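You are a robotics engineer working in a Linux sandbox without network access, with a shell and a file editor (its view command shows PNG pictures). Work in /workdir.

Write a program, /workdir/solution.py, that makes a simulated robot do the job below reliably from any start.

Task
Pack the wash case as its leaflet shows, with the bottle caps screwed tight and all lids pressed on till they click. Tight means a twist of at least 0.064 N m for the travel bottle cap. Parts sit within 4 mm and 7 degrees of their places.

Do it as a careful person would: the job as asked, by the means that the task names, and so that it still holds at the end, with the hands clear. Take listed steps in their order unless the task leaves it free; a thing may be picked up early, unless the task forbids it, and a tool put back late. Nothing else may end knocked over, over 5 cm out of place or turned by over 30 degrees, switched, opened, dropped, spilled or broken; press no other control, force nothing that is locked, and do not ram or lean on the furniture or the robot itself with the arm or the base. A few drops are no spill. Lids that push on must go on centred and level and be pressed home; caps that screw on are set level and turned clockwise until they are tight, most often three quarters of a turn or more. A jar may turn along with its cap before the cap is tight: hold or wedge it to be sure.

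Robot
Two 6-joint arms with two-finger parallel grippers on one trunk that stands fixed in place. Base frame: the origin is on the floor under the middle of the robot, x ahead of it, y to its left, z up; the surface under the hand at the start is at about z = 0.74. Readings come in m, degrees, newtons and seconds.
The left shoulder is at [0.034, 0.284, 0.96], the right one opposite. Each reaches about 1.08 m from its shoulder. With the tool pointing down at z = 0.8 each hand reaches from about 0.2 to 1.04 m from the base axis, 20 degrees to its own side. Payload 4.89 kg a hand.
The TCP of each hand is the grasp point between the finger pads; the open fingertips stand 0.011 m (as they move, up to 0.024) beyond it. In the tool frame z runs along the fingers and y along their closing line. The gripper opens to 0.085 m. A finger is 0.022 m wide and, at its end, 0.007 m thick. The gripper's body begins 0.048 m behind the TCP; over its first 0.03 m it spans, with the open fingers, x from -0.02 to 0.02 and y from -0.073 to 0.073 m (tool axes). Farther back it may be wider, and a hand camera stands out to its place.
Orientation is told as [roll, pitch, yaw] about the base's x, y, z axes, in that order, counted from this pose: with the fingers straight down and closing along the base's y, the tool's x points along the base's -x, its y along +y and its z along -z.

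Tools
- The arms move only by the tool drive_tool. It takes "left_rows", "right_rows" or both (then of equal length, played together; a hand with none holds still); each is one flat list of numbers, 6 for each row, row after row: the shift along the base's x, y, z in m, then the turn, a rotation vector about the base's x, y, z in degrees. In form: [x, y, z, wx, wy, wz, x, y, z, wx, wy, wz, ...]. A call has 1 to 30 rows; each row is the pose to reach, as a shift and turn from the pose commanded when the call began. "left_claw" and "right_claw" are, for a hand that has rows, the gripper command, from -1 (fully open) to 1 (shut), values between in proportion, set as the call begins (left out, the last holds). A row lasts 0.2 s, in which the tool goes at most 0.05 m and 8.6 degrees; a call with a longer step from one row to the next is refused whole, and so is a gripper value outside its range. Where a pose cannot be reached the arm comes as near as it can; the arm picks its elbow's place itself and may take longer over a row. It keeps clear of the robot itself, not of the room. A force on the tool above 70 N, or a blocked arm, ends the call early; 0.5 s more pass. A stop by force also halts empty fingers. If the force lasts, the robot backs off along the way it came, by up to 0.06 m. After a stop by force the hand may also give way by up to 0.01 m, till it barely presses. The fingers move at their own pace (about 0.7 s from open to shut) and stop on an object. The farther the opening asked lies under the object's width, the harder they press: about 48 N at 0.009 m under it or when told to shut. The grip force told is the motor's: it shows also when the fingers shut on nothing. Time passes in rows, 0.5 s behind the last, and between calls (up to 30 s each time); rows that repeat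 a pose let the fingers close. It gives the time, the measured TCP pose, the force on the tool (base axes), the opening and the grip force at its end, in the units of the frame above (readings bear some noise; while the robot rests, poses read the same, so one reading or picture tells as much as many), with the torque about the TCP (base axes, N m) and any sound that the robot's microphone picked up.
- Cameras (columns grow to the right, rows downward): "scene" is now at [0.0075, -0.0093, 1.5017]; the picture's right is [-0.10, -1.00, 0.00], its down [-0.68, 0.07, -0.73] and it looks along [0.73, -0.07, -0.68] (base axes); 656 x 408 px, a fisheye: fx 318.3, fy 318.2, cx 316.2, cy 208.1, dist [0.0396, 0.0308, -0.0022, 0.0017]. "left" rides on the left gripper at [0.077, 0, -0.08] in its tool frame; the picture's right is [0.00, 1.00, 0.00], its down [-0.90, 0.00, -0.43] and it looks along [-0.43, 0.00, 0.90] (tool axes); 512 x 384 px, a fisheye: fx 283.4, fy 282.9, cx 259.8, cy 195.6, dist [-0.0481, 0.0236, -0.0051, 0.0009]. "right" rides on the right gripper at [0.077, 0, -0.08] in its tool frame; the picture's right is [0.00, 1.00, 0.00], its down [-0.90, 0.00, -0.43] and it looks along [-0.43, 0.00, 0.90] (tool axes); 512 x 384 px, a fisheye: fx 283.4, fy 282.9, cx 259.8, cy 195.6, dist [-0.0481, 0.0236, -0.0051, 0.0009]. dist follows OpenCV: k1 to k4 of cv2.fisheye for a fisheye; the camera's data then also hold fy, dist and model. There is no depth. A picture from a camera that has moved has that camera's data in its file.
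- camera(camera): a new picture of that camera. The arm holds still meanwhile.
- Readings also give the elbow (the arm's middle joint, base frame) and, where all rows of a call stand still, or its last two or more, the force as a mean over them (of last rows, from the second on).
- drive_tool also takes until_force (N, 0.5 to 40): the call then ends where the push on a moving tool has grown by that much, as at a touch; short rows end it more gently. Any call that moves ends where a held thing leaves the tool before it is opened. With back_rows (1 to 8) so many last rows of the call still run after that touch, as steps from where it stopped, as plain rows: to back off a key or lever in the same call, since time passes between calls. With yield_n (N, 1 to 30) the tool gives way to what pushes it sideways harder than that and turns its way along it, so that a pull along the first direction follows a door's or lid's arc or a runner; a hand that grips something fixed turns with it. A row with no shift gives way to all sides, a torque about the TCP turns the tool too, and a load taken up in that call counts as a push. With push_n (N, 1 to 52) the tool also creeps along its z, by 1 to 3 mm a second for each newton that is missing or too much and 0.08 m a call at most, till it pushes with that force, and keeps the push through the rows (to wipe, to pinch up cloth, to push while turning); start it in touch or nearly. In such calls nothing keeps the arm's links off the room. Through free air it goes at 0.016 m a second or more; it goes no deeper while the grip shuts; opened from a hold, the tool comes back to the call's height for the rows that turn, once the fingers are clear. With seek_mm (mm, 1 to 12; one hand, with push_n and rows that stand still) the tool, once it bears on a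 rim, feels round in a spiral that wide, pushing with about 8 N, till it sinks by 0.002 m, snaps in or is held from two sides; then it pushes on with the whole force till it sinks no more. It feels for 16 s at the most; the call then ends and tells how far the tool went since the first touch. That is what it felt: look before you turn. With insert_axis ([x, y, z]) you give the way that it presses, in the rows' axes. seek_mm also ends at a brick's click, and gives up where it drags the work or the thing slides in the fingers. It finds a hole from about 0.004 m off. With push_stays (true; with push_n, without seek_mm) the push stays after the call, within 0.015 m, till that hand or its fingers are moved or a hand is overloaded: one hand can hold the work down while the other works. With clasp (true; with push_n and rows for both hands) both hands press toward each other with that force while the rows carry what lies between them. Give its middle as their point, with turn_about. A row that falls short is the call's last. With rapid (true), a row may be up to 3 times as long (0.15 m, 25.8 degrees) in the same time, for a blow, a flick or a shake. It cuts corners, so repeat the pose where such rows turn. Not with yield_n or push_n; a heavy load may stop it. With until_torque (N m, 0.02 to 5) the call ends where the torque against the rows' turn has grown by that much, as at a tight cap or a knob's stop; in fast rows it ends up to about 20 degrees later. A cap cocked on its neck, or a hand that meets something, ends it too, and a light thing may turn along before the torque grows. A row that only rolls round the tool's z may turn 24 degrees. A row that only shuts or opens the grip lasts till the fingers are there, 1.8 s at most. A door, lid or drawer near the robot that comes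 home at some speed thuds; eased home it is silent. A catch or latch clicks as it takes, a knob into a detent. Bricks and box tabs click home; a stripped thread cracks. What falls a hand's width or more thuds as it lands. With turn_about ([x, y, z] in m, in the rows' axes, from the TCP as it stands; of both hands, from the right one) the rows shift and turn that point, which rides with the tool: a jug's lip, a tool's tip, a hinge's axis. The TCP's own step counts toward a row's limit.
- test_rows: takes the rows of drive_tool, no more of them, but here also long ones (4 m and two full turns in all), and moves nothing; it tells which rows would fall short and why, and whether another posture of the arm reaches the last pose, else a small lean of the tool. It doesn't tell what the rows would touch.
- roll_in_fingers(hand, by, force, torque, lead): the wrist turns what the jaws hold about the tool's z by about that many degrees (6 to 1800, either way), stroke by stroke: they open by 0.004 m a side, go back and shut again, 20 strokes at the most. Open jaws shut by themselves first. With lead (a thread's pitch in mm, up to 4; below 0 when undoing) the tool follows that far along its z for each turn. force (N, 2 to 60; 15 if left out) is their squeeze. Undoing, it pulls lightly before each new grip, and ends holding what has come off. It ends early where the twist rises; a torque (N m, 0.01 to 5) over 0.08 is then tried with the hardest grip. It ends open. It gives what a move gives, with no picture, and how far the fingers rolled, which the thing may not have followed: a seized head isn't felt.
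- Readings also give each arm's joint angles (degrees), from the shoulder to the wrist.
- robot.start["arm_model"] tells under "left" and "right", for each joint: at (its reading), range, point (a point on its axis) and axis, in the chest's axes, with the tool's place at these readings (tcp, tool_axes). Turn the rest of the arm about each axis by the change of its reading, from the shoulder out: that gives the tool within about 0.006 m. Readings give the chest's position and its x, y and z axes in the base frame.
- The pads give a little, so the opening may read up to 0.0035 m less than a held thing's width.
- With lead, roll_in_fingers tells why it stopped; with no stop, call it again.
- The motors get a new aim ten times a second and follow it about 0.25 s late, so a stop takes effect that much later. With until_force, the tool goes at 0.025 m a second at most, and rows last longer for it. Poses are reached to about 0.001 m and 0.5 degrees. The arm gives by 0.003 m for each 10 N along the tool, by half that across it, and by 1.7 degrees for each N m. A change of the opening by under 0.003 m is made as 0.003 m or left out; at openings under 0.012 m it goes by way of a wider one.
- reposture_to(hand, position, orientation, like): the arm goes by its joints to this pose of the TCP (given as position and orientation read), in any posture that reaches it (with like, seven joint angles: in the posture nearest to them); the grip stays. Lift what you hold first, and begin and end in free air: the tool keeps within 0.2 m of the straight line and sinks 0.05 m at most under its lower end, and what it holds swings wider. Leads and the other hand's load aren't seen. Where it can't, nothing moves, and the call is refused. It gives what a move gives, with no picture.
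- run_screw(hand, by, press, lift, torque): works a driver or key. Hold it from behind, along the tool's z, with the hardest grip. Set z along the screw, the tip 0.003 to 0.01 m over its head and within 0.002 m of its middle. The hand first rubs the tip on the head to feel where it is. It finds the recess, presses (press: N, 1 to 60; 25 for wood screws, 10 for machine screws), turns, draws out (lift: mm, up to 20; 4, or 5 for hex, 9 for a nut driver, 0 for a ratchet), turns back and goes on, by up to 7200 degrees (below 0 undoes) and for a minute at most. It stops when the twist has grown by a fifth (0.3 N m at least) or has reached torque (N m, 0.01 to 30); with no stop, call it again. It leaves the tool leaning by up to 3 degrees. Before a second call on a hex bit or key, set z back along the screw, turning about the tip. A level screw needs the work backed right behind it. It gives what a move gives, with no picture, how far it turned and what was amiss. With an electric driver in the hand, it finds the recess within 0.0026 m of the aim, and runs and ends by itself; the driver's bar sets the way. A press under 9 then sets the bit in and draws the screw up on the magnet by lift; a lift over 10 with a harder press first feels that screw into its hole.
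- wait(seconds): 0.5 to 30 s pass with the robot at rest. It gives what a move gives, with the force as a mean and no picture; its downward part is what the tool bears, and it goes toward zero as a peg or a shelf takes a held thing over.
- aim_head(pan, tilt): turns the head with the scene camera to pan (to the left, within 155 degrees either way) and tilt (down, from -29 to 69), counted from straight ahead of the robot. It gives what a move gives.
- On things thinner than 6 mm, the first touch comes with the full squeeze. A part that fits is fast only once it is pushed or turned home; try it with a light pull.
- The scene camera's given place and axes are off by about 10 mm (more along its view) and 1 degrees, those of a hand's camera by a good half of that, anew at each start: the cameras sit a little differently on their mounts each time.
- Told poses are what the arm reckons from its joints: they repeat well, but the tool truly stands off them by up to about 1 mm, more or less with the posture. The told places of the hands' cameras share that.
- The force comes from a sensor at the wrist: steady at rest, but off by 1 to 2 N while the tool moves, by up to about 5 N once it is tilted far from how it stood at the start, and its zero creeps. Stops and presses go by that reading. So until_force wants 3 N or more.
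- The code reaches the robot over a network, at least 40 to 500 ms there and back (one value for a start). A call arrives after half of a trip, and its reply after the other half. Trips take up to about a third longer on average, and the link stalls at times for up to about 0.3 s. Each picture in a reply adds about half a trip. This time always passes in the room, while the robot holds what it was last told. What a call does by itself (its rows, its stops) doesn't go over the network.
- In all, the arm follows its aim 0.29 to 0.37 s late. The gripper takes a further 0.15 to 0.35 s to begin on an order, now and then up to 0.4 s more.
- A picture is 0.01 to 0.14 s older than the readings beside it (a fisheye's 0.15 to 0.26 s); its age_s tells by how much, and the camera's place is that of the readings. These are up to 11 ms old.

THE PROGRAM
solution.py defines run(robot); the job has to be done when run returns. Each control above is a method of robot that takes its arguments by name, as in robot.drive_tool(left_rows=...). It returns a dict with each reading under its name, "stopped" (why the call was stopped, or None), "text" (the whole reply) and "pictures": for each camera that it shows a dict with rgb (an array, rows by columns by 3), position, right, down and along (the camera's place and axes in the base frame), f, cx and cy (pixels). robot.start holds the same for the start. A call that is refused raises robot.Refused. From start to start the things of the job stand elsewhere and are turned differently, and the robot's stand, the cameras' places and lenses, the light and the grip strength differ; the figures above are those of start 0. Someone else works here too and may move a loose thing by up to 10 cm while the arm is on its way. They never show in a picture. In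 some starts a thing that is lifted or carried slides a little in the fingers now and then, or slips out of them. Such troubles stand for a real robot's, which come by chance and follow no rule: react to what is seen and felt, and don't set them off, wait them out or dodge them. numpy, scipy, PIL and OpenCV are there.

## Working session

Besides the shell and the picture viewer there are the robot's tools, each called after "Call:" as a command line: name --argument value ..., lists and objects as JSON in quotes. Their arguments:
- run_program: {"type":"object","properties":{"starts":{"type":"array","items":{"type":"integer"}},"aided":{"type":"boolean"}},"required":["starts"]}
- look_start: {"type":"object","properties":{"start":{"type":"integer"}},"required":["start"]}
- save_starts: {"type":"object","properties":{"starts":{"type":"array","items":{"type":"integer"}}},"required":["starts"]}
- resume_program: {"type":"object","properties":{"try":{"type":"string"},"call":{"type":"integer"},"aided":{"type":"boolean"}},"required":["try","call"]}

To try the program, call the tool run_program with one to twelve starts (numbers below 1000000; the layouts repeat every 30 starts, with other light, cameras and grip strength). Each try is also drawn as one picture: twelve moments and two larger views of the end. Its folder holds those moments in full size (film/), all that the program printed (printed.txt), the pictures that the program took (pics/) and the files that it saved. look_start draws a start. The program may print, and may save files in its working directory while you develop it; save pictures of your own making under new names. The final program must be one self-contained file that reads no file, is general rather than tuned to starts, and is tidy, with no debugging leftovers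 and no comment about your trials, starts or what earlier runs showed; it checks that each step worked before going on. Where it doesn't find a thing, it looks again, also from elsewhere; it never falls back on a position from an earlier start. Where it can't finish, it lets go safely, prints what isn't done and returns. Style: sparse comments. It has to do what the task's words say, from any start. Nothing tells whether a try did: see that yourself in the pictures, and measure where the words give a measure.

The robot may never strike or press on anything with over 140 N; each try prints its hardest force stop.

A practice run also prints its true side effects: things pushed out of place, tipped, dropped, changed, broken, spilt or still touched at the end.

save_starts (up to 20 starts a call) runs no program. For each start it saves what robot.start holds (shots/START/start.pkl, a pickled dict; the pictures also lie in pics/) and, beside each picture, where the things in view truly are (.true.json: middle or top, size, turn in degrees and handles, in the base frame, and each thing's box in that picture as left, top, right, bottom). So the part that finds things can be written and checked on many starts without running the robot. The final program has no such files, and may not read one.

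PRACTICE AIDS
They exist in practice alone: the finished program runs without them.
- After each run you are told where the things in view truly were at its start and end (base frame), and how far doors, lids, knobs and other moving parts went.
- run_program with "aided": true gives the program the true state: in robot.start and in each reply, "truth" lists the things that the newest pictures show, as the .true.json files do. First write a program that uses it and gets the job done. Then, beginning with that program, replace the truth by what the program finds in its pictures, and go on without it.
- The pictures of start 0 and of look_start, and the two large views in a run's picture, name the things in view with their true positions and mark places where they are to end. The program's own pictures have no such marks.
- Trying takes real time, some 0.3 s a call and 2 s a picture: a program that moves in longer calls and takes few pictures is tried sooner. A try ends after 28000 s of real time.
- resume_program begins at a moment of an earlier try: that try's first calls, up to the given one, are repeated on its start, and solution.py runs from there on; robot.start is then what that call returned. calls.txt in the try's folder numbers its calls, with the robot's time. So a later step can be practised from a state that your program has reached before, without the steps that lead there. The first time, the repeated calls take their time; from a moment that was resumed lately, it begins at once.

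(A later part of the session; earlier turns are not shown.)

```bash
cd /workdir/dev; cat src/45_world*
```

```text
# ---------------------------------------------------------------- the table and what stands on it

TABLE_SIZE = np.array([0.60, 1.05])


def plan_grid(pose, size, cell, z):
    """Points of a level grid round `pose`; rows run along its x."""
    x, y = np.meshgrid(*(np.arange(-(n // 2), n // 2 + 1) * cell for n in np.round(np.divide(size, cell))),
                       indexing="ij")
    return put(pose, np.stack([x, y, np.full(x.shape, z - pose[2, 3])], -1))


def find_table(views, guess=None):
    """Pose of the table top: the rectangle of its size that holds the most wood."""
    marks = [np.where(view.labels == 0, 1, -0.05 * (view.light > -0.6)).astype(np.float32) for view in views]
    stages = [(0.01, 2.0, 30, 0.6)] * (guess is None) + [(0.004, 0.5, 5, 0.05), (0.002, 0.15, 3, 0.008)]
    pose = upright(0.7, 0, TABLE) if guess is None else guess
    for cell, step, steps, slack in stages:
        size = np.round(TABLE_SIZE / cell / 2).astype(int) * 2 + 1
        extent = TABLE_SIZE + 2 * slack + (0.9 if slack > 0.1 else 0.06)
        grid = plan_grid(pose, extent, cell, TABLE)
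        wood = sum(sample(mark, view.project(grid)) for view, mark in zip(views, marks))
        middle = (np.array(wood.shape[::-1]) - 1) / 2
        best = -np.inf
        for yaw in np.arange(-steps, steps + 1) * step:
            turned = cv2.warpAffine(wood, cv2.getRotationMatrix2D(middle, -yaw, 1), wood.shape[::-1])
            held = cv2.blur(turned, tuple(size[::-1]), borderType=cv2.BORDER_CONSTANT)
            _, most, _, at = cv2.minMaxLoc(held)
            if most > best:
                best, found = most, pose @ upright(yaw=yaw) @ upright(*((at - middle)[::-1] * cell))
        pose = found
    return pose if best > 0.2 else None


def find_leaflet(views, table):
    """Pose of the middle of the leaflet's lower edge: the foremost place of its size that hides the wood."""
    best, woods = -np.inf, [view.where("wood") for view in views]
    for yaw in np.arange(-15, 16, 1.5):
        pose = table @ upright(0.19, 0, 0, yaw)
        grid = plan_grid(pose, (0.36, 0.64), 0.002, TABLE)
        wood = np.max([sample(wood, view.project(grid)) for view, wood in zip(views, woods)], axis=0)
        score = -cv2.blur(wood, (215, 95)) - 0.0005 * np.arange(len(grid))[:, None]
        score = score[47:-47, 107:-107]
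        if score.max() > best:
            at = np.unravel_index(score.argmax(), score.shape)
            best, found = score.max(), upright(*grid[47:, 107:][at], yaw_of(pose)) @ upright(-0.094)
    return found


# The walls in the table's frame, and the leaflet on its stand in its own.
BACK_WALL, LEFT_WALL, LEFT_WALL_END = 0.325, 0.548, -0.64
LEAFLET_SLOPE, LEAFLET_HEIGHT, LEAFLET_HALF_WIDTH, LEAFLET_DEPTH = 0.52, 0.27, 0.21, 0.195
LEAFLET = np.array([(x, y, z) for z in np.linspace(0, LEAFLET_HEIGHT, 6) for x in (LEAFLET_SLOPE * z, LEAFLET_DEPTH)
                    for y in np.linspace(-LEAFLET_HALF_WIDTH, LEAFLET_HALF_WIDTH, 8)])

# How far a pose is expected to be off: along (mm) and round (degrees) two level axes and the upright one.
NEARLY = np.array([6, 6, 0, 0, 0, 8])
ROUGHLY = np.array([15, 15, 0, 0, 0, 8])
GRIPPED = np.array([1, 1, 0, 0, 0, 0.4])
SEATED = np.array([0.7, 0.7, 0, 0, 0, 0.7])
SETTLED = np.array([2, 2, 1, 0, 0, 3])
FREELY = np.array([15, 15, 15, 25, 25, 25])
FIXED = np.zeros(6)

ATTITUDES = [upright(yaw=heading) @ frame(turn=(0, lean, 0))
             for lean, count in zip(range(0, 181, 30), (1, 6, 10, 12, 10, 6, 1))
             for heading in np.arange(count) * 360 / count]


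class Thing:
    """A part on the table, in the case or in a hand; its pose is None while it is not known."""

    def __init__(self, name, kind, host=None, seat=None):
        self.name, self.kind, self.host, self.seat = name, kind, host, seat
        self.parent = self.local = self.last_seen = self.last_yaw = self.hold = self.rest = self.imprint = None
        self.seen_from = np.inf
        self.sought = self.fallen = self.doubted = self.done = False

    @property
    def pose(self):
        if self.parent is None:
            return self.local
        return None if self.parent.pose is None else self.parent.pose @ self.local

    def set(self, pose, parent=None):
        self.parent = parent
        self.local = inverse(parent.pose) @ pose if parent else pose

    def lose(self):
        """Forgets where it is; lost from a hand or from the case, it may have landed any way round."""
        if self.pose is not None:
            self.last_seen, self.last_yaw = self.middle, yaw_of(self.pose)
        self.fallen |= self.parent is not None
        self.set(None)
        self.seen_from, self.sought = np.inf, False

    @property
    def middle(self):
        return put(self.pose, self.kind.seen[0].middle[None])[0]

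    @property
    def home(self):
        return self.host.pose @ frame(MM * np.array([self.seat.x, self.seat.y, self.seat.z]))

    @property
    def set_in(self):
        """Its pose when it has been put in its place but is not fastened yet."""
        return lifted(self.home, bool(self.seat.fasten) * self.seat.loose * MM)

    def stands_on(self, other):
        return isinstance(self.parent, Thing) and (self.parent is other or self.parent.stands_on(other))

    @property
    def floor(self):
        """The height under which the tray hides it."""
        return TABLE + CASE.height + 0.5 * MM if isinstance(self.parent, Thing) else 0.0

    def clouds(self):
        return [np.maximum(put(self.pose, solid.points), (-9, -9, self.floor)) for solid in self.kind.solids]


class World:
    def __init__(self, things):
        self.things, self.case = things, things[0]
        self.table = self.leaflet = None

    def known(self):
        return [thing for thing in self.things if thing.pose is not None]

    def missing(self):
        return [thing for thing in self.things if thing.local is None]

    def standing(self):
        return [thing for thing in self.known() if not isinstance(thing.parent, Hand)]

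    def skyline(self):
        tops = [highest(thing.pose, thing.kind.points) for thing in self.standing()]
        return max(tops + [TABLE + CASE_LID.height]) + 0.014

    def relief(self, margin):
        """A function that gives, for points, the height of whatever stands within a margin of them."""
        cell, corner = 3 * MM, np.array([0.0, -0.9])
        heights = np.full((600, 600), TABLE, np.float32)
        clouds = [cloud for thing in self.standing() for cloud in thing.clouds()]
        for cloud in sorted(clouds, key=lambda cloud: cloud[:, 2].max()):
            hull = cv2.convexHull(np.round((cloud[:, :2] - corner) / cell).astype(np.int32))
            cv2.fillConvexPoly(heights, hull, cloud[:, 2].max())
        heights = widened(heights, round(margin / cell))
        return lambda points: sample(heights, (points[..., :2] - corner) / cell, TABLE, cv2.INTER_NEAREST)

    def edge_gap(self, points):
        return (TABLE_SIZE / 2 - np.abs(put(inverse(self.table), points)[..., :2])).min(-1)

    def room_gap(self, points):
        x, y, _ = np.moveaxis(put(inverse(self.table), points), -1, 0)
        walls = np.minimum(np.maximum(LEFT_WALL - y, LEFT_WALL_END - x), BACK_WALL - x)
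        x, y, z = np.moveaxis(put(inverse(self.leaflet), points), -1, 0)
        face = (LEAFLET_SLOPE * z - x) / np.hypot(1, LEAFLET_SLOPE)
        side, front = np.abs(y) - LEAFLET_HALF_WIDTH, np.maximum(face, z - LEAFLET_HEIGHT)
        stand = np.hypot(np.maximum(side, 0), np.maximum(front, 0)) + np.minimum(np.maximum(side, front), 0)
        return np.minimum(walls, stand)

    def room_cost(self, hand, poses, points, radii, margin):
        """For each pose, a cost for nearing the room, the parked arm or the limits, and how far it is past them."""
        arm = posture(hand.side, poses)
        parked_gap = norm(np.minimum(points - hand.other.parking, (np.inf, np.inf, 0))) - ARM_RADIUS
        gap = (np.minimum(self.room_gap(points), parked_gap) - radii).min(-1)
        cost = (np.maximum(0.03 - gap, 0) / 0.012) ** 2 + (np.maximum(0.01 - gap, 0) / 0.003) ** 2
        cost += (np.maximum(28 - arm.bend, 0) / 14) ** 2 + (np.maximum(np.abs(arm.wrist) - 140, 0) / 25) ** 2
        return cost, np.maximum(arm.excess, (margin - gap) / MM)

    def crowding(self, hand, poses, opening, load=None, ignore=None, margin=MM):
        """The room's cost with one for nearing the things; infinite where the arm would touch them or the table."""
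        index = np.flatnonzero(posture(hand.side, poses).excess < 0)
        points, radii = spheres(hand.side, poses[index], opening, load)
        total, excess = self.room_cost(hand, poses[index], points, radii, margin + 3 * MM)
        radii[radii == ARM_RADIUS] += 0.012
        bottoms = points[..., 2] - radii
        total[(excess > 0) | (bottoms.min(1) < TABLE + 1.5 * MM)] = np.inf
        for thing in self.standing():
            if thing is not ignore:
                middle = put(thing.pose, UP[None] * thing.kind.height / 2)[0]
                reach = np.hypot(thing.kind.radius, thing.kind.height / 2) + 0.01
                rows, columns = np.nonzero((bottoms < middle[2] + reach) & np.isfinite(total)[:, None])
                near = norm(points[rows, columns] - middle) < reach + radii[columns]
                rows, columns = rows[near], columns[near]
                gaps = thing.kind.distance(put(inverse(thing.pose), points[rows, columns])) - radii[columns]
                gap = np.ones(len(index))
                np.minimum.at(gap, rows, gaps)
                total += np.where(gap > margin, (np.maximum(7 * MM - gap, 0) / (4 * MM)) ** 2, np.inf)
        cost = np.full(len(poses), np.inf)
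        cost[index] = total
        return cost

    @staticmethod
    def fingers(view):
        pieces = [put(view.tool, piece) for piece in gripper(view.opening)] if view.hand else []
        return view.cover(pieces, 3 if view.hand and view.hand.calibrated else 14)

    def hidden(self, view, thing):
        """Mask of where the picture cannot show the thing's outline."""
        points = np.vstack(thing.clouds()[:len(thing.kind.seen)])[::7]
        rays = np.linspace(points, view.pose[:3, 3], 48)[1:]
        clouds = []
        for other in self.known():
            if other is not thing:
                in_front = not thing.stands_on(other) and other.kind.distance(put(inverse(other.pose), rays)).min() < 4 * MM
                if in_front or other.stands_on(thing) or other.kind.colour == thing.kind.colour:
                    clouds += other.clouds()
        return view.cover(clouds, 2) | self.fingers(view)

    def measure(self, thing, views, give, guess=None, **options):
        """Fits the thing to the views that show it best; its known pose stays as it is."""
        options.setdefault("lenient", guess is None)
        known = thing.local
        if guess is not None:
            thing.set(guess, thing.parent)
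        pose, middle = thing.pose, thing.middle
        views = [view for view in sorted(views, key=lambda view: view.remoteness(middle))[:4]
                 if view.remoteness(middle) < 1.2]
        masks = [self.hidden(view, thing) for view in views]
        thing.local = known
        if not views:
            return Fit(pose, 0, 0)
        give = give * np.array([1, 1, 1, 1, 1, thing.kind.oblong or thing.fallen])
        return fit(thing.kind, pose, views, masks, give, upright(*middle, yaw_of(pose)), thing.floor, **options)

    def colour_votes(self, colour, view, grids, behind=None):
        """For the points of some grids: whether the view shows the colour there, and whether it shows them at all."""
        clouds = [put(self.leaflet, LEAFLET)]
        clouds += [cloud for thing in self.known() if thing is not behind for cloud in thing.clouds()]
        free = 1 - (view.cover(clouds, 1) | self.fingers(view)).astype(np.float32)
        both = np.dstack([view.where(colour) * free, free])
        return np.moveaxis([sample(both, view.project(grid)) for grid in grids], -1, 0)

    def candidates(self, kind, views, count):
        """Upright poses on the table at which the kind's colour fills its shape, and little round it."""
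        cell = 4 * MM if kind is CASE else 2.5 * MM
        shape = kind.seen[0]
        grids = [plan_grid(self.table, TABLE_SIZE, cell, TABLE + shape.middle[2] + shape.half_height * level)
                 for level in ((0.9,) if kind.oblong else (-0.9, 0.9))]
        own, shown = sum(self.colour_votes(kind.colour, view, grids) for view in views)
        grid, filled = grids[-1], np.mean(own / (shown + 0.25), axis=0)
        size = 2 * (norm(shape.core) + shape.radius)
        best, yaws = np.zeros(filled.shape), np.zeros(filled.shape)
        for yaw in range(0, 180, 6) if kind.oblong else (0,):
            depth = shape.distance(plan_grid(upright(yaw=-yaw), (size + 0.03,) * 2, cell, shape.middle[2]))
            inner, outer = depth < 0, (depth > 5 * MM) & (depth < 14 * MM)
            patch = inner / inner.sum() - 0.5 * outer / outer.sum()
            score = cv2.filter2D(filled, -1, patch, borderType=cv2.BORDER_CONSTANT)
            yaws[score > best] = yaw
            best = np.maximum(best, score)
        best *= self.edge_gap(grid) > 0.4 * shape.radius
        found = []
        while len(found) < count and best.max() > 0.2:
            at = np.unravel_index(best.argmax(), best.shape)
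            found.append(upright(*grid[at][:2], TABLE, yaw_of(self.table) + yaws[at]))
            best[norm(grid - grid[at]) < max(0.6 * size, 0.025)] = 0
        return found

    def search(self, views):
        """Looks for the missing things in the views, the large and plain ones first."""
        things = [thing for thing in self.missing() if not thing.fallen]
        for thing in sorted(things, key=lambda thing: (thing.kind.colour == "white", -thing.kind.radius)):
            guesses = self.candidates(thing.kind, views, 5 if thing.kind.colour == "white" else 3)
            if thing.kind is CASE:
                guesses += [guess @ upright(yaw=180) for guess in guesses]
                guesses = [guess for guess in guesses
                           if thing.last_yaw is None or abs(wrap(yaw_of(guess) - thing.last_yaw)) < 90]
            fits = [self.measure(thing, views, ROUGHLY, guess, reach=14 if thing.kind is CASE else 8)
                    for guess in guesses]
            fits = [found for found in fits if found.sure and self.plausible(thing, found.pose, views)]
            if fits:
                thing.set(max(fits, key=lambda found: found.share).pose)
                thing.seen_from = min(view.remoteness(thing.middle) for view in views)

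    def plausible(self, thing, pose, views):
        """Whether the place is free, and whether a red part is hollow just if it should be."""
        middle = put(pose, thing.kind.seen[0].middle[None])
        if any(other.kind.distance(put(inverse(other.pose), middle))[0] < 3 * MM for other in self.standing()):
            return False
        return thing.kind.colour != "red" or (hollowness(pose, views) > 0.12) == (thing.kind is DISH)

    def observe(self, view, wanted=()):
        """Checks the loose things that the view shows, and looks for those that are missing."""
        for thing in [thing for thing in self.known() if thing.parent is None]:
            remoteness = view.remoteness(thing.middle)
            if remoteness < 0.55:
                found = self.measure(thing, [view], NEARLY, reach=8)
                moved = norm(found.pose[:3, 3] - thing.pose[:3, 3]) > 4 * MM
                if found.sure and (moved or thing in wanted or remoteness < thing.seen_from):
                    thing.set(found.pose)
                    thing.seen_from = remoteness
                elif found.absent:
                    thing.lose()
        self.search([view])

    def sightings(self, kind, views):
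        """A few points, over the table or over things, round which the views agree on the kind's colour."""
        cell, size = 6 * MM, max(kind.height, 2 * kind.radius)
        grids = np.array([plan_grid(self.table, TABLE_SIZE, cell, TABLE + z) for z in np.arange(cell / 2, 0.22, cell)])
        score = np.zeros(grids.shape[:3])
        for view in views:
            own, shown = self.colour_votes(kind.colour, view, grids, behind=self.case)
            eye = view.pose[:3, 3]
            backdrop = eye + (grids - eye) * (eye[2] - TABLE) / np.maximum(eye[2] - grids[..., 2:], MM)
            score += (1.5 * own - 0.5 * shown) * (self.edge_gap(backdrop) > 0 if kind.colour == "white" else 1)
        score = gaussian_filter(score / max(len(views), 2), 0.8)
        score[grids[..., 2] > self.relief(0.012)(grids[0]) + size] = 0
        found = []
        while len(found) < 3 and score.max() > 0.25:
            near = norm(grids - grids[np.unravel_index(score.argmax(), score.shape)]) < size
            found.append(grids[near & (score > 0.7 * score.max())].mean(0))
            score[near] = 0
        return found

    def landed_home(self, part, views):
        """Tells whether a fallen part lies in its own place."""
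        if part.host.pose is None:
            return False
        part.set(part.set_in, part.host)
        found = self.measure(part, views, SETTLED, reach=6, lenient=False)
        part.set(lifted(part.home, np.clip(found.pose[2, 3], part.home[2, 3], part.pose[2, 3]) - part.home[2, 3]),
                 part.host)
        off = found.pose[:3, 3] - part.pose[:3, 3]
        part.fallen = not (found.sure and norm(off) < 4.5 * MM and abs(off[2]) < 2 * MM)
        if part.fallen:
            part.set(None)
        return not part.fallen

    def recognise(self, part, views, point):
        """Fits a fallen part, any way round, to what the views show near a point; tells whether it is there."""
        kind, case = part.kind, self.case
        point = next((found for found in self.sightings(kind, views) if norm(found - point) < 0.06), point)
        in_case = case.pose is not None and CASE.distance(put(inverse(case.pose), point[None]) * (1, 1, 0) + 0.01 * UP) < 0
        support = case if in_case else None
        fits = []
        for attitude in ATTITUDES:
            for yaw in (0, 45, 90, 135) if kind.oblong else (0,):
                part.set(frame(point) @ attitude @ upright(yaw=yaw) @ frame(-kind.seen[0].middle), support)
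                fits.append(self.measure(part, views, FREELY, reach=14, lenient=False))
        best = max(fits, key=lambda found: found.matched / (found.shown + 30))
        part.set(best.pose, support)
        masks = [self.hidden(view, part) for view in views]
        part.set(right_way_round(kind, best.pose, views, masks), support)
        found = self.measure(part, views, FREELY, reach=5)
        if lean_of(found.pose) < 30:
            level = upright(*part.middle, yaw_of(found.pose)) @ frame(-kind.seen[0].middle)
            level = self.measure(part, views, 3 * SETTLED, level, reach=8, lenient=True)
            found = level if level.matched > 0.9 * found.matched else found
        if not found.sure or lowest(found.pose, kind.points) < TABLE - 5 * MM:
            part.set(None)
        elif lean_of(found.pose) < 8 and found.pose[2, 3] < TABLE + 4 * MM:
            part.set(upright(*found.pose[:2, 3], TABLE, yaw_of(found.pose)))
            part.fallen = False
        else:
            part.set(found.pose, support)
        return part.pose is not None


def right_way_round(kind, pose, views, masks):
    """The pose or its turn end over end, whichever has the kind's mark where the views show it."""
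    def contrast(pose):
        first, second = (put(pose, kind.seen[-1].ring(*ring)) for ring in kind.mark)
        normals = unit(np.cross(np.roll(first, -1, 0) - np.roll(first, 1, 0), second - first))
        normals *= np.sign(dot(normals, first - put(pose, kind.seen[0].middle[None])))[:, None]
        falls = []
        for view, hidden in zip(views, masks):
            pixels = view.project(np.linspace(first, second, 14))
            shown = (dot(normals, unit(view.pose[:3, 3] - first)) > 0.3) & ~sample(hidden, pixels, 1).any(0)
            light = sample(view.light, pixels)
            falls += list((np.maximum.accumulate(light) - light).max(0)[shown])
        return np.median(falls) if len(falls) > 10 else 0.12

    both = [pose, pose @ frame(kind.height * UP, (180, 0, 0))]
    return max(both, key=contrast) if kind.mark else min(both, key=lean_of) if kind is SOAP else pose


def hollowness(pose, views):
    """How sharply the brightness changes across the top of a red part: little on the lid, much in the dish."""
    grid = plan_grid(pose, (0.068, 0.044), 2 * MM, pose[2, 3] + 0.02)
    for view in sorted(views, key=lambda view: view.remoteness(pose[:3, 3])):
        pixels = view.project(grid)
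        red = cv2.erode(sample(view.where("red"), pixels), np.ones((3, 3))) > 0.7
        if red.mean() > 0.35:
            return np.percentile(np.hypot(*np.gradient(sample(view.light, pixels)))[red], 90)
    return 0.0
```

```bash
cd /workdir/dev; cat src/50_hand* src/55_plan*
```

```text
# ---------------------------------------------------------------- moving a hand

# Metres of way that a metre of each position and a degree of each angle count for.
WORTH = np.array([1, 1, 1, 0.0015, 0.0015, 0.0015])
LOWER_HALF = unit(np.array([(x - 1, y - 1, -z) for x, y, z in np.ndindex(3, 3, 2)]))


def rows_along(way, step):
    """Tool poses along a way given in coordinates, at most a step or the turn of a row apart."""
    change = np.diff(way, axis=0)
    rows = np.maximum(norm(change[:, :3]) / step, (np.abs(change[:, 3]) + norm(change[:, 4:])) / 8.2)
    run = np.r_[0, np.cumsum(rows + 1e-9)]
    marks = np.linspace(0, run[-1], int(run[-1]) + 2)[1:]
    return [tool_pose(row[:3], *row[3:]) for row in np.stack([np.interp(marks, run, axis) for axis in way.T], -1)]


def cheapest_way(nodes, rates, start, end):
    """A smoothed chain of neighbouring nodes of a lattice that has a cost per metre at each; None if there is none."""
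    number = np.arange(rates.size).reshape(rates.shape)
    start, end, rates = number[start], number[end], rates.flatten()
    rates[[start, end]] = 1
    padded = np.pad(number, 1, constant_values=-1)
    windows = np.lib.stride_tricks.sliding_window_view(padded, (3, 3, 3))[..., 1:, :, :].reshape(rates.size, -1)
    here, there = np.nonzero(windows >= 0)[0], windows[windows >= 0]
    costs = (rates[here] + rates[there]) * (norm((nodes[there] - nodes[here]) * WORTH) + 1e-6)
    graph = csr_matrix((costs, (here, there)), shape=(rates.size,) * 2)
    total, before = csgraph.dijkstra(graph, indices=start, return_predecessors=True)
    if np.isinf(total[end]):
        return None
    chain = [end]
    while chain[0] != start:
        chain.insert(0, before[chain[0]])
    return gaussian_filter1d(nodes[[start] * 3 + chain + [end] * 3], 0.8, axis=0, mode="nearest")


class Hand:
    """One arm: its readings, the pose it was last told, and moves that keep clear of things."""

    def __init__(self, job, name):
        self.job, self.name, self.side = job, name, 1 if name == "left" else -1
        self.aim = self.pose
        self.mount = self.told_mount = inverse(self.pose) @ told_pose(job.robot.start["pictures"][name])
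        self.parking = np.array([0.42, 0.27 * self.side, 1.03])
        self.calibrated = self.parked = self.wary = False

    @property
    def other(self):
        return next(hand for hand in self.job.hands if hand is not self)

    def read(self, key):
        return np.asarray(self.job.reading[f"{self.name}_{key}"], float)

    @property
    def pose(self):
        return tool_pose(self.read("position"), *self.read("orientation")[::-1])

    @property
    def opening(self):
        return round(float(np.clip(self.read("grip_width"), 0, 0.085)), 4)

    @property
    def wrench(self):
        return np.r_[self.read("contact_force"), self.read("ft_torque")]

    @property
    def load(self):
        return next((thing for thing in self.job.world.things if thing.parent is self), None)

    def holds(self, hold):
        return self.read("grasp_force") > 2.5 and abs(self.opening / MM - hold.width) < 4.5

    def check_grip(self):
        part = self.load
        if part and not self.holds(part.hold):
            part.lose()
            raise Trouble(f"the {part.name} slipped out of the fingers")

    def load_points(self):
        return put(self.load.local, self.load.kind.skin) if self.load else None

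    def drive(self, poses, opening=None, free=True, **options):
        """Plays tool poses as rows; tells whether it got through, and a free move without leaning on anything."""
        steps = [(start, end[:3, 3] - start[:3, 3], turn_between(start, end))
                 for start, end in zip([self.aim, *poses], poses)]
        poses = [nudged(start, share * shift, share * turn) for start, shift, turn in steps
                 for share in np.linspace(0, 1, int(max(norm(shift) / 0.048, norm(turn) / 8.4)) + 2)[1:]]
        while poses:
            rows = []
            while poses and len(rows) < 180 and norm(turn_between(self.aim, poses[0])) < 170:
                last = poses.pop(0)
                rows += [*(last[:3, 3] - self.aim[:3, 3]), *turn_between(self.aim, last)]
            order = {f"{self.name}_rows": [float(value) for value in rows], **options}
            if opening is not None:
                order[f"{self.name}_claw"] = float(np.clip(1 - 2 * opening / 0.085, -1, 1))
            self.job.note(self.job.robot.drive_tool(**order))
            miss, twist = self.pose[:3, 3] - last[:3, 3], turn_between(last, self.pose)
            astray = norm(miss) > 0.015 or norm(twist) > 10 or norm(self.wrench[:3]) > 15
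            failed = self.job.reading["stopped"] or free and astray
            self.aim = self.pose if failed else last
            self.check_grip()
            if failed:
                return False
        if free:
            share = 0.3 if norm(miss) < 1.5 * MM and norm(twist) < 1 else 1.0
            self.aim = nudged(self.aim, share * miss, share * twist)
        return True

    def coordinates(self, pose):
        """Position, yaw, pitch and roll, with the yaw counted the way that the wrist's range allows."""
        return np.r_[pose[:3, 3], posture(self.side, pose).yaw, tool_angles(pose)[1:]]

    def between(self, start, goal, step=0.04):
        return rows_along(np.array([self.coordinates(start), self.coordinates(goal)]), step)

    def go(self, goal, step=0.04, rest=0, **options):
        return self.drive(self.between(self.aim, goal, step) + [goal] * rest, **options)

    def grip(self, opening, free=True):
        self.drive([self.aim] * 5, opening, free)

    def push(self, force, poses=None, **options):
        """Presses straight down; the arm is then told a deeper pose than `aim` till it is free again."""
        return self.drive(poses or [self.aim] * 6, free=False, push_n=force, insert_axis=[0, 0, -1], **options)

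    def raised(self, poses, opening, load=None):
        """The poses, lifted till hand and load pass over everything on the table."""
        points, radii = spheres(self.side, poses, opening, load)
        return lifted(poses, np.maximum(self.job.world.skyline() - (points[..., 2] - radii).min(-1), 0))

    def passing(self, poses, relief):
        """The poses at the height for travel: high if empty, and low with a load, so that it cannot fall far."""
        if not self.load or self.job.world.missing():
            return self.raised(poses, self.opening, self.load_points())
        points, radii = spheres(self.side, poses, self.opening, self.load_points())
        balls = radii > 0
        shells = points[:, balls, None] + radii[balls, None, None] * LOWER_HALF
        points = np.concatenate([points[:, ~balls], shells.reshape(len(poses), -1, 3)], 1)
        return lifted(poses, (relief(points) - points[..., 2]).max(1) + self.load.kind.headroom * MM)

    def route(self, goal):
        """The cheapest way over to the goal, in coordinates, through a lattice of places and stages of the turn."""
        world = self.job.world
        start, end = self.coordinates(self.aim), self.coordinates(goal)
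        length, ahead = norm(end[:2] - start[:2]), unit((end[:3] - start[:3] + 1e-9) * (1, 1, 0))
        beyond = np.array([20, 40, 60, 80, 100, 125, 150, 180, 220, 260]) * MM
        along = np.r_[-beyond[::-1], np.linspace(0, length, int(length / 0.02) + 2), length + beyond]
        across = np.r_[-beyond[::-1], 0, beyond]
        places = (along[:, None, None] * ahead + across[:, None] * np.cross(UP, ahead)).reshape(-1, 3)
        relief, nodes, rates, excesses = world.relief(0.015), [], [], []
        for stage in np.linspace(start, end, int(norm(end[3:] - start[3:]) / 15) + 2):
            poses = self.passing(shifted(tool_pose((*start[:2], stage[2]), *stage[3:]), places), relief)
            points, radii = spheres(self.side, poses, self.opening, self.load_points(), every=9)
            rate, excess = world.room_cost(self, poses, points, radii, 4 * MM)
            if self.load:
                fall = lowest(poses, self.load_points()) - TABLE
                rate += fall / 0.012 + (np.maximum(0.08 - world.edge_gap(poses[:, :3, 3]), 0) / 0.03) ** 2
            nodes.append(np.c_[poses[:, :3, 3], np.tile(stage[3:], (len(poses), 1))])
            rates.append(1 + rate + 20 * np.maximum(excess, 0))
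            excesses.append(excess)
        rates, excesses = np.reshape([rates, excesses], (2, -1, len(along), len(across)))
        ends = (0, len(beyond), len(beyond)), (len(rates) - 1, len(along) - len(beyond) - 1, len(beyond))
        rates[excesses > max(excesses[ends[0]], 0)] = np.inf
        way = cheapest_way(np.vstack(nodes), rates, *ends)
        if way is None:
            raise NoWay(f"the {self.name} hand finds no clear way")
        way = np.array([self.coordinates(pose) for pose in
                        self.passing(np.array([self.aim, *rows_along(way, 0.005)]), world.relief(0.009))])
        run = np.r_[0, np.cumsum(norm(np.diff(way * WORTH * (1, 1, 0, 1, 1, 1), axis=0)))]
        way[:, 2] = (way[:, 2] - 1.5 * np.maximum(np.abs(run[:, None] - run) - 0.005, 0)).max(1)
        return way

    def travel(self, goal, opening=None):
        self.parked = False
        if not self.load:
            self.rise()
        way = self.route(goal)
        up = rows_along(np.array([self.coordinates(self.aim), way[0]]), 0.015)
        over = rows_along(way, 0.016 if self.load else 0.04)
        if self.load:
            goal = lifted(goal, max(over[-1][2, 3] - goal[2, 3], 0))
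        down = self.between(over[-1], goal, 0.015)
        self.follow(up + up[-1:] + over + over[-1:] + down + [goal], opening)

    def rise(self, rest=0):
        high = self.raised(self.pose, self.opening)
        goal = lifted(self.aim, high[2, 3] - self.aim[2, 3])
        if high[2, 3] - self.pose[2, 3] > 4 * MM:
            self.follow(self.between(self.aim, goal, 0.02) + [goal] * rest)

    def follow(self, poses, opening=None):
        """Goes through free air; if held up, comes back the same way, and feels its way from then on."""
        way = np.array([self.aim, *poses])
        if not self.drive(poses, opening, **({"until_force": 15} if self.wary else {})):
            self.wary = True
            reached = np.abs(way - self.pose).sum((1, 2)).argmin()
            self.drive(list(way[max(reached - 1, 0)::-1]), until_force=15)
            raise Trouble(f"the {self.name} hand was held up on its way")

    def park(self):
        if not self.parked:
            spots = np.array([tool_pose((x, y * self.side, 1.03), 0)
                              for x, y in ((0.42, 0.27), (0.36, 0.22), (0.42, 0.2), (0.3, 0.18))])
            spot = spots[self.job.world.crowding(self, spots, 0.085).argmin()]
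            self.travel(spot)
            self.parking, self.parked = spot[:3, 3], True

    def viewpoint(self, target, distance, turn=0, slant=0):
        """A free pose from which the camera sees the target from about this side and distance."""
        outward = unit((target - (0.06, 0.42 * self.side, 0)) * (1, 1, 0))
        heading = np.degrees(np.arctan2(outward[1], outward[0]))
        eye = np.array([0.077, 0, -0.08]) + distance * unit(np.array([-0.22, 0, 1]))
        options = np.array([(swing, lean) for swing in (0, 20, -20, 40, -40, 70, -70)
                            for lean in range(0, 56 - slant, 8)])
        poses = np.array([frame(target, lean * np.cross(outward, UP))
                          @ tool_pose((0, 0, 0), heading + turn + swing, -slant) @ frame(-eye)
                          for swing, lean in options])
        poses = self.raised(poses, self.opening, self.load_points())
        cost = self.job.world.crowding(self, poses, self.opening, self.load_points())
        cost += (options[:, 0] / 40) ** 2 + (options[:, 1] / 25) ** 2
        return poses[cost.argmin()] if cost.min() < 12 else None

    def picture(self):
        return View(self.job.robot.camera(camera=self.name)["pictures"][self.name], self)
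# ---------------------------------------------------------------- choosing hands and grips

# A step is planned with a gap round the fingers; it is given up only if they would cut in by this much.
LEEWAY = -MM
TILTS = sorted(range(-180, 180, 6), key=abs)
YAWS = np.array([upright(yaw=yaw) for yaw in range(0, 360, 10)])


@dataclass
class Grip:
    """The tool's pose in a part's frame, and the part's pose against a spot on which it is then put down."""
    hold: Hold
    grasp: np.ndarray
    rest: np.ndarray
    cost: float


def wide(hold):
    return min(hold.width + 14, 85) * MM


def ajar(hold):
    return min(hold.width + 4.5, 85) * MM


def turns(kind):
    return YAWS[::18] if kind.oblong else YAWS


def work_cost(hand, poses, opening, load=None, ignore=None, margin=MM):
    """The cost of coming down to each tool pose from above, and of leaving it again."""
    world = hand.job.world
    cost = world.crowding(hand, poses, opening, ignore=ignore, margin=margin)
    fine = np.isfinite(cost)
    high = hand.raised(poses[fine], opening, load)
    cost[fine] += world.crowding(hand, high, opening, ignore=ignore)
    cost[fine] += world.crowding(hand, backed_off(poses[fine], 0.015), opening, ignore=ignore, margin=margin) / 2
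    camera_low = np.maximum(-poses[:, 2, 0], 0)
    across_body = np.maximum(-hand.side * poses[:, 1, 3] - 0.1, 0)
    return cost + (camera_low / 0.25) ** 2 + (across_body / 0.2) ** 2


def best_placing(hand, part, opening, local, goals, margin=0.0):
    """The cheapest of the goal poses for a part that sits at `local` in the hand, and its cost."""
    cost = work_cost(hand, goals @ inverse(local), opening, put(local, part.kind.points[::2]), part, margin)
    # A lying part can best be stood up if its top points at the robot.
    cost += 10 * (norm(goals[:, :2, 2]) + goals[:, 0, 2])
    return goals[cost.argmin()], cost.min()


def grips(part, hold, tilt):
    """The sound grips round a part at a tilt to its axis; beyond 60 degrees it is put down lying, or on its head."""
    quarters = np.sign(tilt) * np.searchsorted((60, 150), abs(tilt))
    fingers = np.vstack(gripper(wide(hold)) + gripper(hold.width * MM))
    for turn in map(yaw_of, turns(part.kind)):
        tool = grasp(hold, turn, tilt)
        roll = abs(np.degrees(np.arcsin((part.pose @ tool)[2, 1])))
        if roll > 35 or lean_of(part.pose @ tool) < 114:
            continue
        rest = frame(turn=90 * quarters * -tool[:3, 1])
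        points = put(rest, part.kind.points)
        rest[:3, 3] = np.r_[-(points.min(0) + points.max(0))[:2] / 2, -points[:, 2].min()]
        cost = hold.cost + 30 * abs(quarters) + (roll / 10) ** 2
        for pose, floor in ((rest, 0), (part.pose, max(part.floor, TABLE))):
            tool = inverse(pose) @ backed_off(pose @ tool, max(floor + 2.5 * MM - lowest(pose @ tool, fingers), 0))
            cost += ((180 - lean_of(pose @ tool)) / 20) ** 2
        gaps = part.kind.distance(put(tool, pad(hold.width * MM)))
        if gaps.min() > -1.2 * MM and (gaps < 0.6 * MM).sum() >= 12:
            yield Grip(hold, tool, rest, cost)


def plan_transfer(hands, part, goals, opening):
    """The best hand and grip to take a part to one of the goals, where the fingers open as `opening` has it."""
    best, least = None, np.inf
    for tilt in TILTS if part.fallen else TILTS[:17]:
        for hold in part.kind.holds:
            options = [grip for grip in grips(part, hold, tilt) if grip.cost < least]
            for hand in hands if options else ():
                costs = work_cost(hand, part.pose @ np.array([grip.grasp for grip in options]), wide(hold))
                costs += [grip.cost + 0.7 * hand.parked for grip in options]
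                for index in np.argsort(costs)[:1 + part.kind.oblong]:
                    grip, cost = options[index], costs[index]
                    if cost < least:
                        cost += best_placing(hand, part, opening(hold), inverse(grip.grasp), goals @ grip.rest)[1]
                    if cost < least:
                        best, least = (hand, grip), cost
    return best


def plan_stroke(hands, cap):
    """A hand, its tilt, and the tool yaws from and to which it can turn the cap in one go."""
    hold = CAP.holds[0]
    best, least = None, np.inf
    for tilt in TILTS[:9]:
        for hand in hands:
            poses = cap.pose @ YAWS[::-1] @ grasp(hold, 0, tilt)
            cost = hand.job.world.crowding(hand, poses, ajar(hold) + 4 * MM, ignore=cap)
            wrists = posture(hand.side, poses).wrist
            for first in np.flatnonzero(work_cost(hand, poses, wide(hold), ignore=cap) < 12):
                order = np.roll(np.arange(len(poses)), -first)
                going = (cost[order[1:]] < 6) & (np.abs(np.diff(wrists[order])) < 40)
                steps = np.argmin(np.r_[going, False])
                total = (tilt / 10) ** 2 + 120 / max(steps, 1) + 0.7 * hand.parked + cost[order[:steps + 1]].mean()
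                if steps >= 4 and total < least:
                    best, least = (hand, inverse(cap.pose) @ poses[first], 10 * steps), total
        if least < 6:
            break
    return best


def plan_press(hands, lid):
    """A hand, and its pose with the edge of the shut fingertips on the middle of the lid."""
    best, least = None, np.inf
    for tilt in TILTS[:17]:
        for hand in hands:
            cost = (tilt / 10) ** 2 + 1.5 * hand.parked
            if cost < least:
                edge = frame((11 * MM * np.sign(tilt), 0, -tip_reach(0)))
                poses = YAWS @ tool_pose((0, 0, lid.kind.height), 0, tilt) @ edge
                cost += work_cost(hand, lid.pose @ poses, 0.0, ignore=lid)
                if cost.min() < least:
                    best, least = (hand, poses[cost.argmin()]), cost.min()
    return best
```

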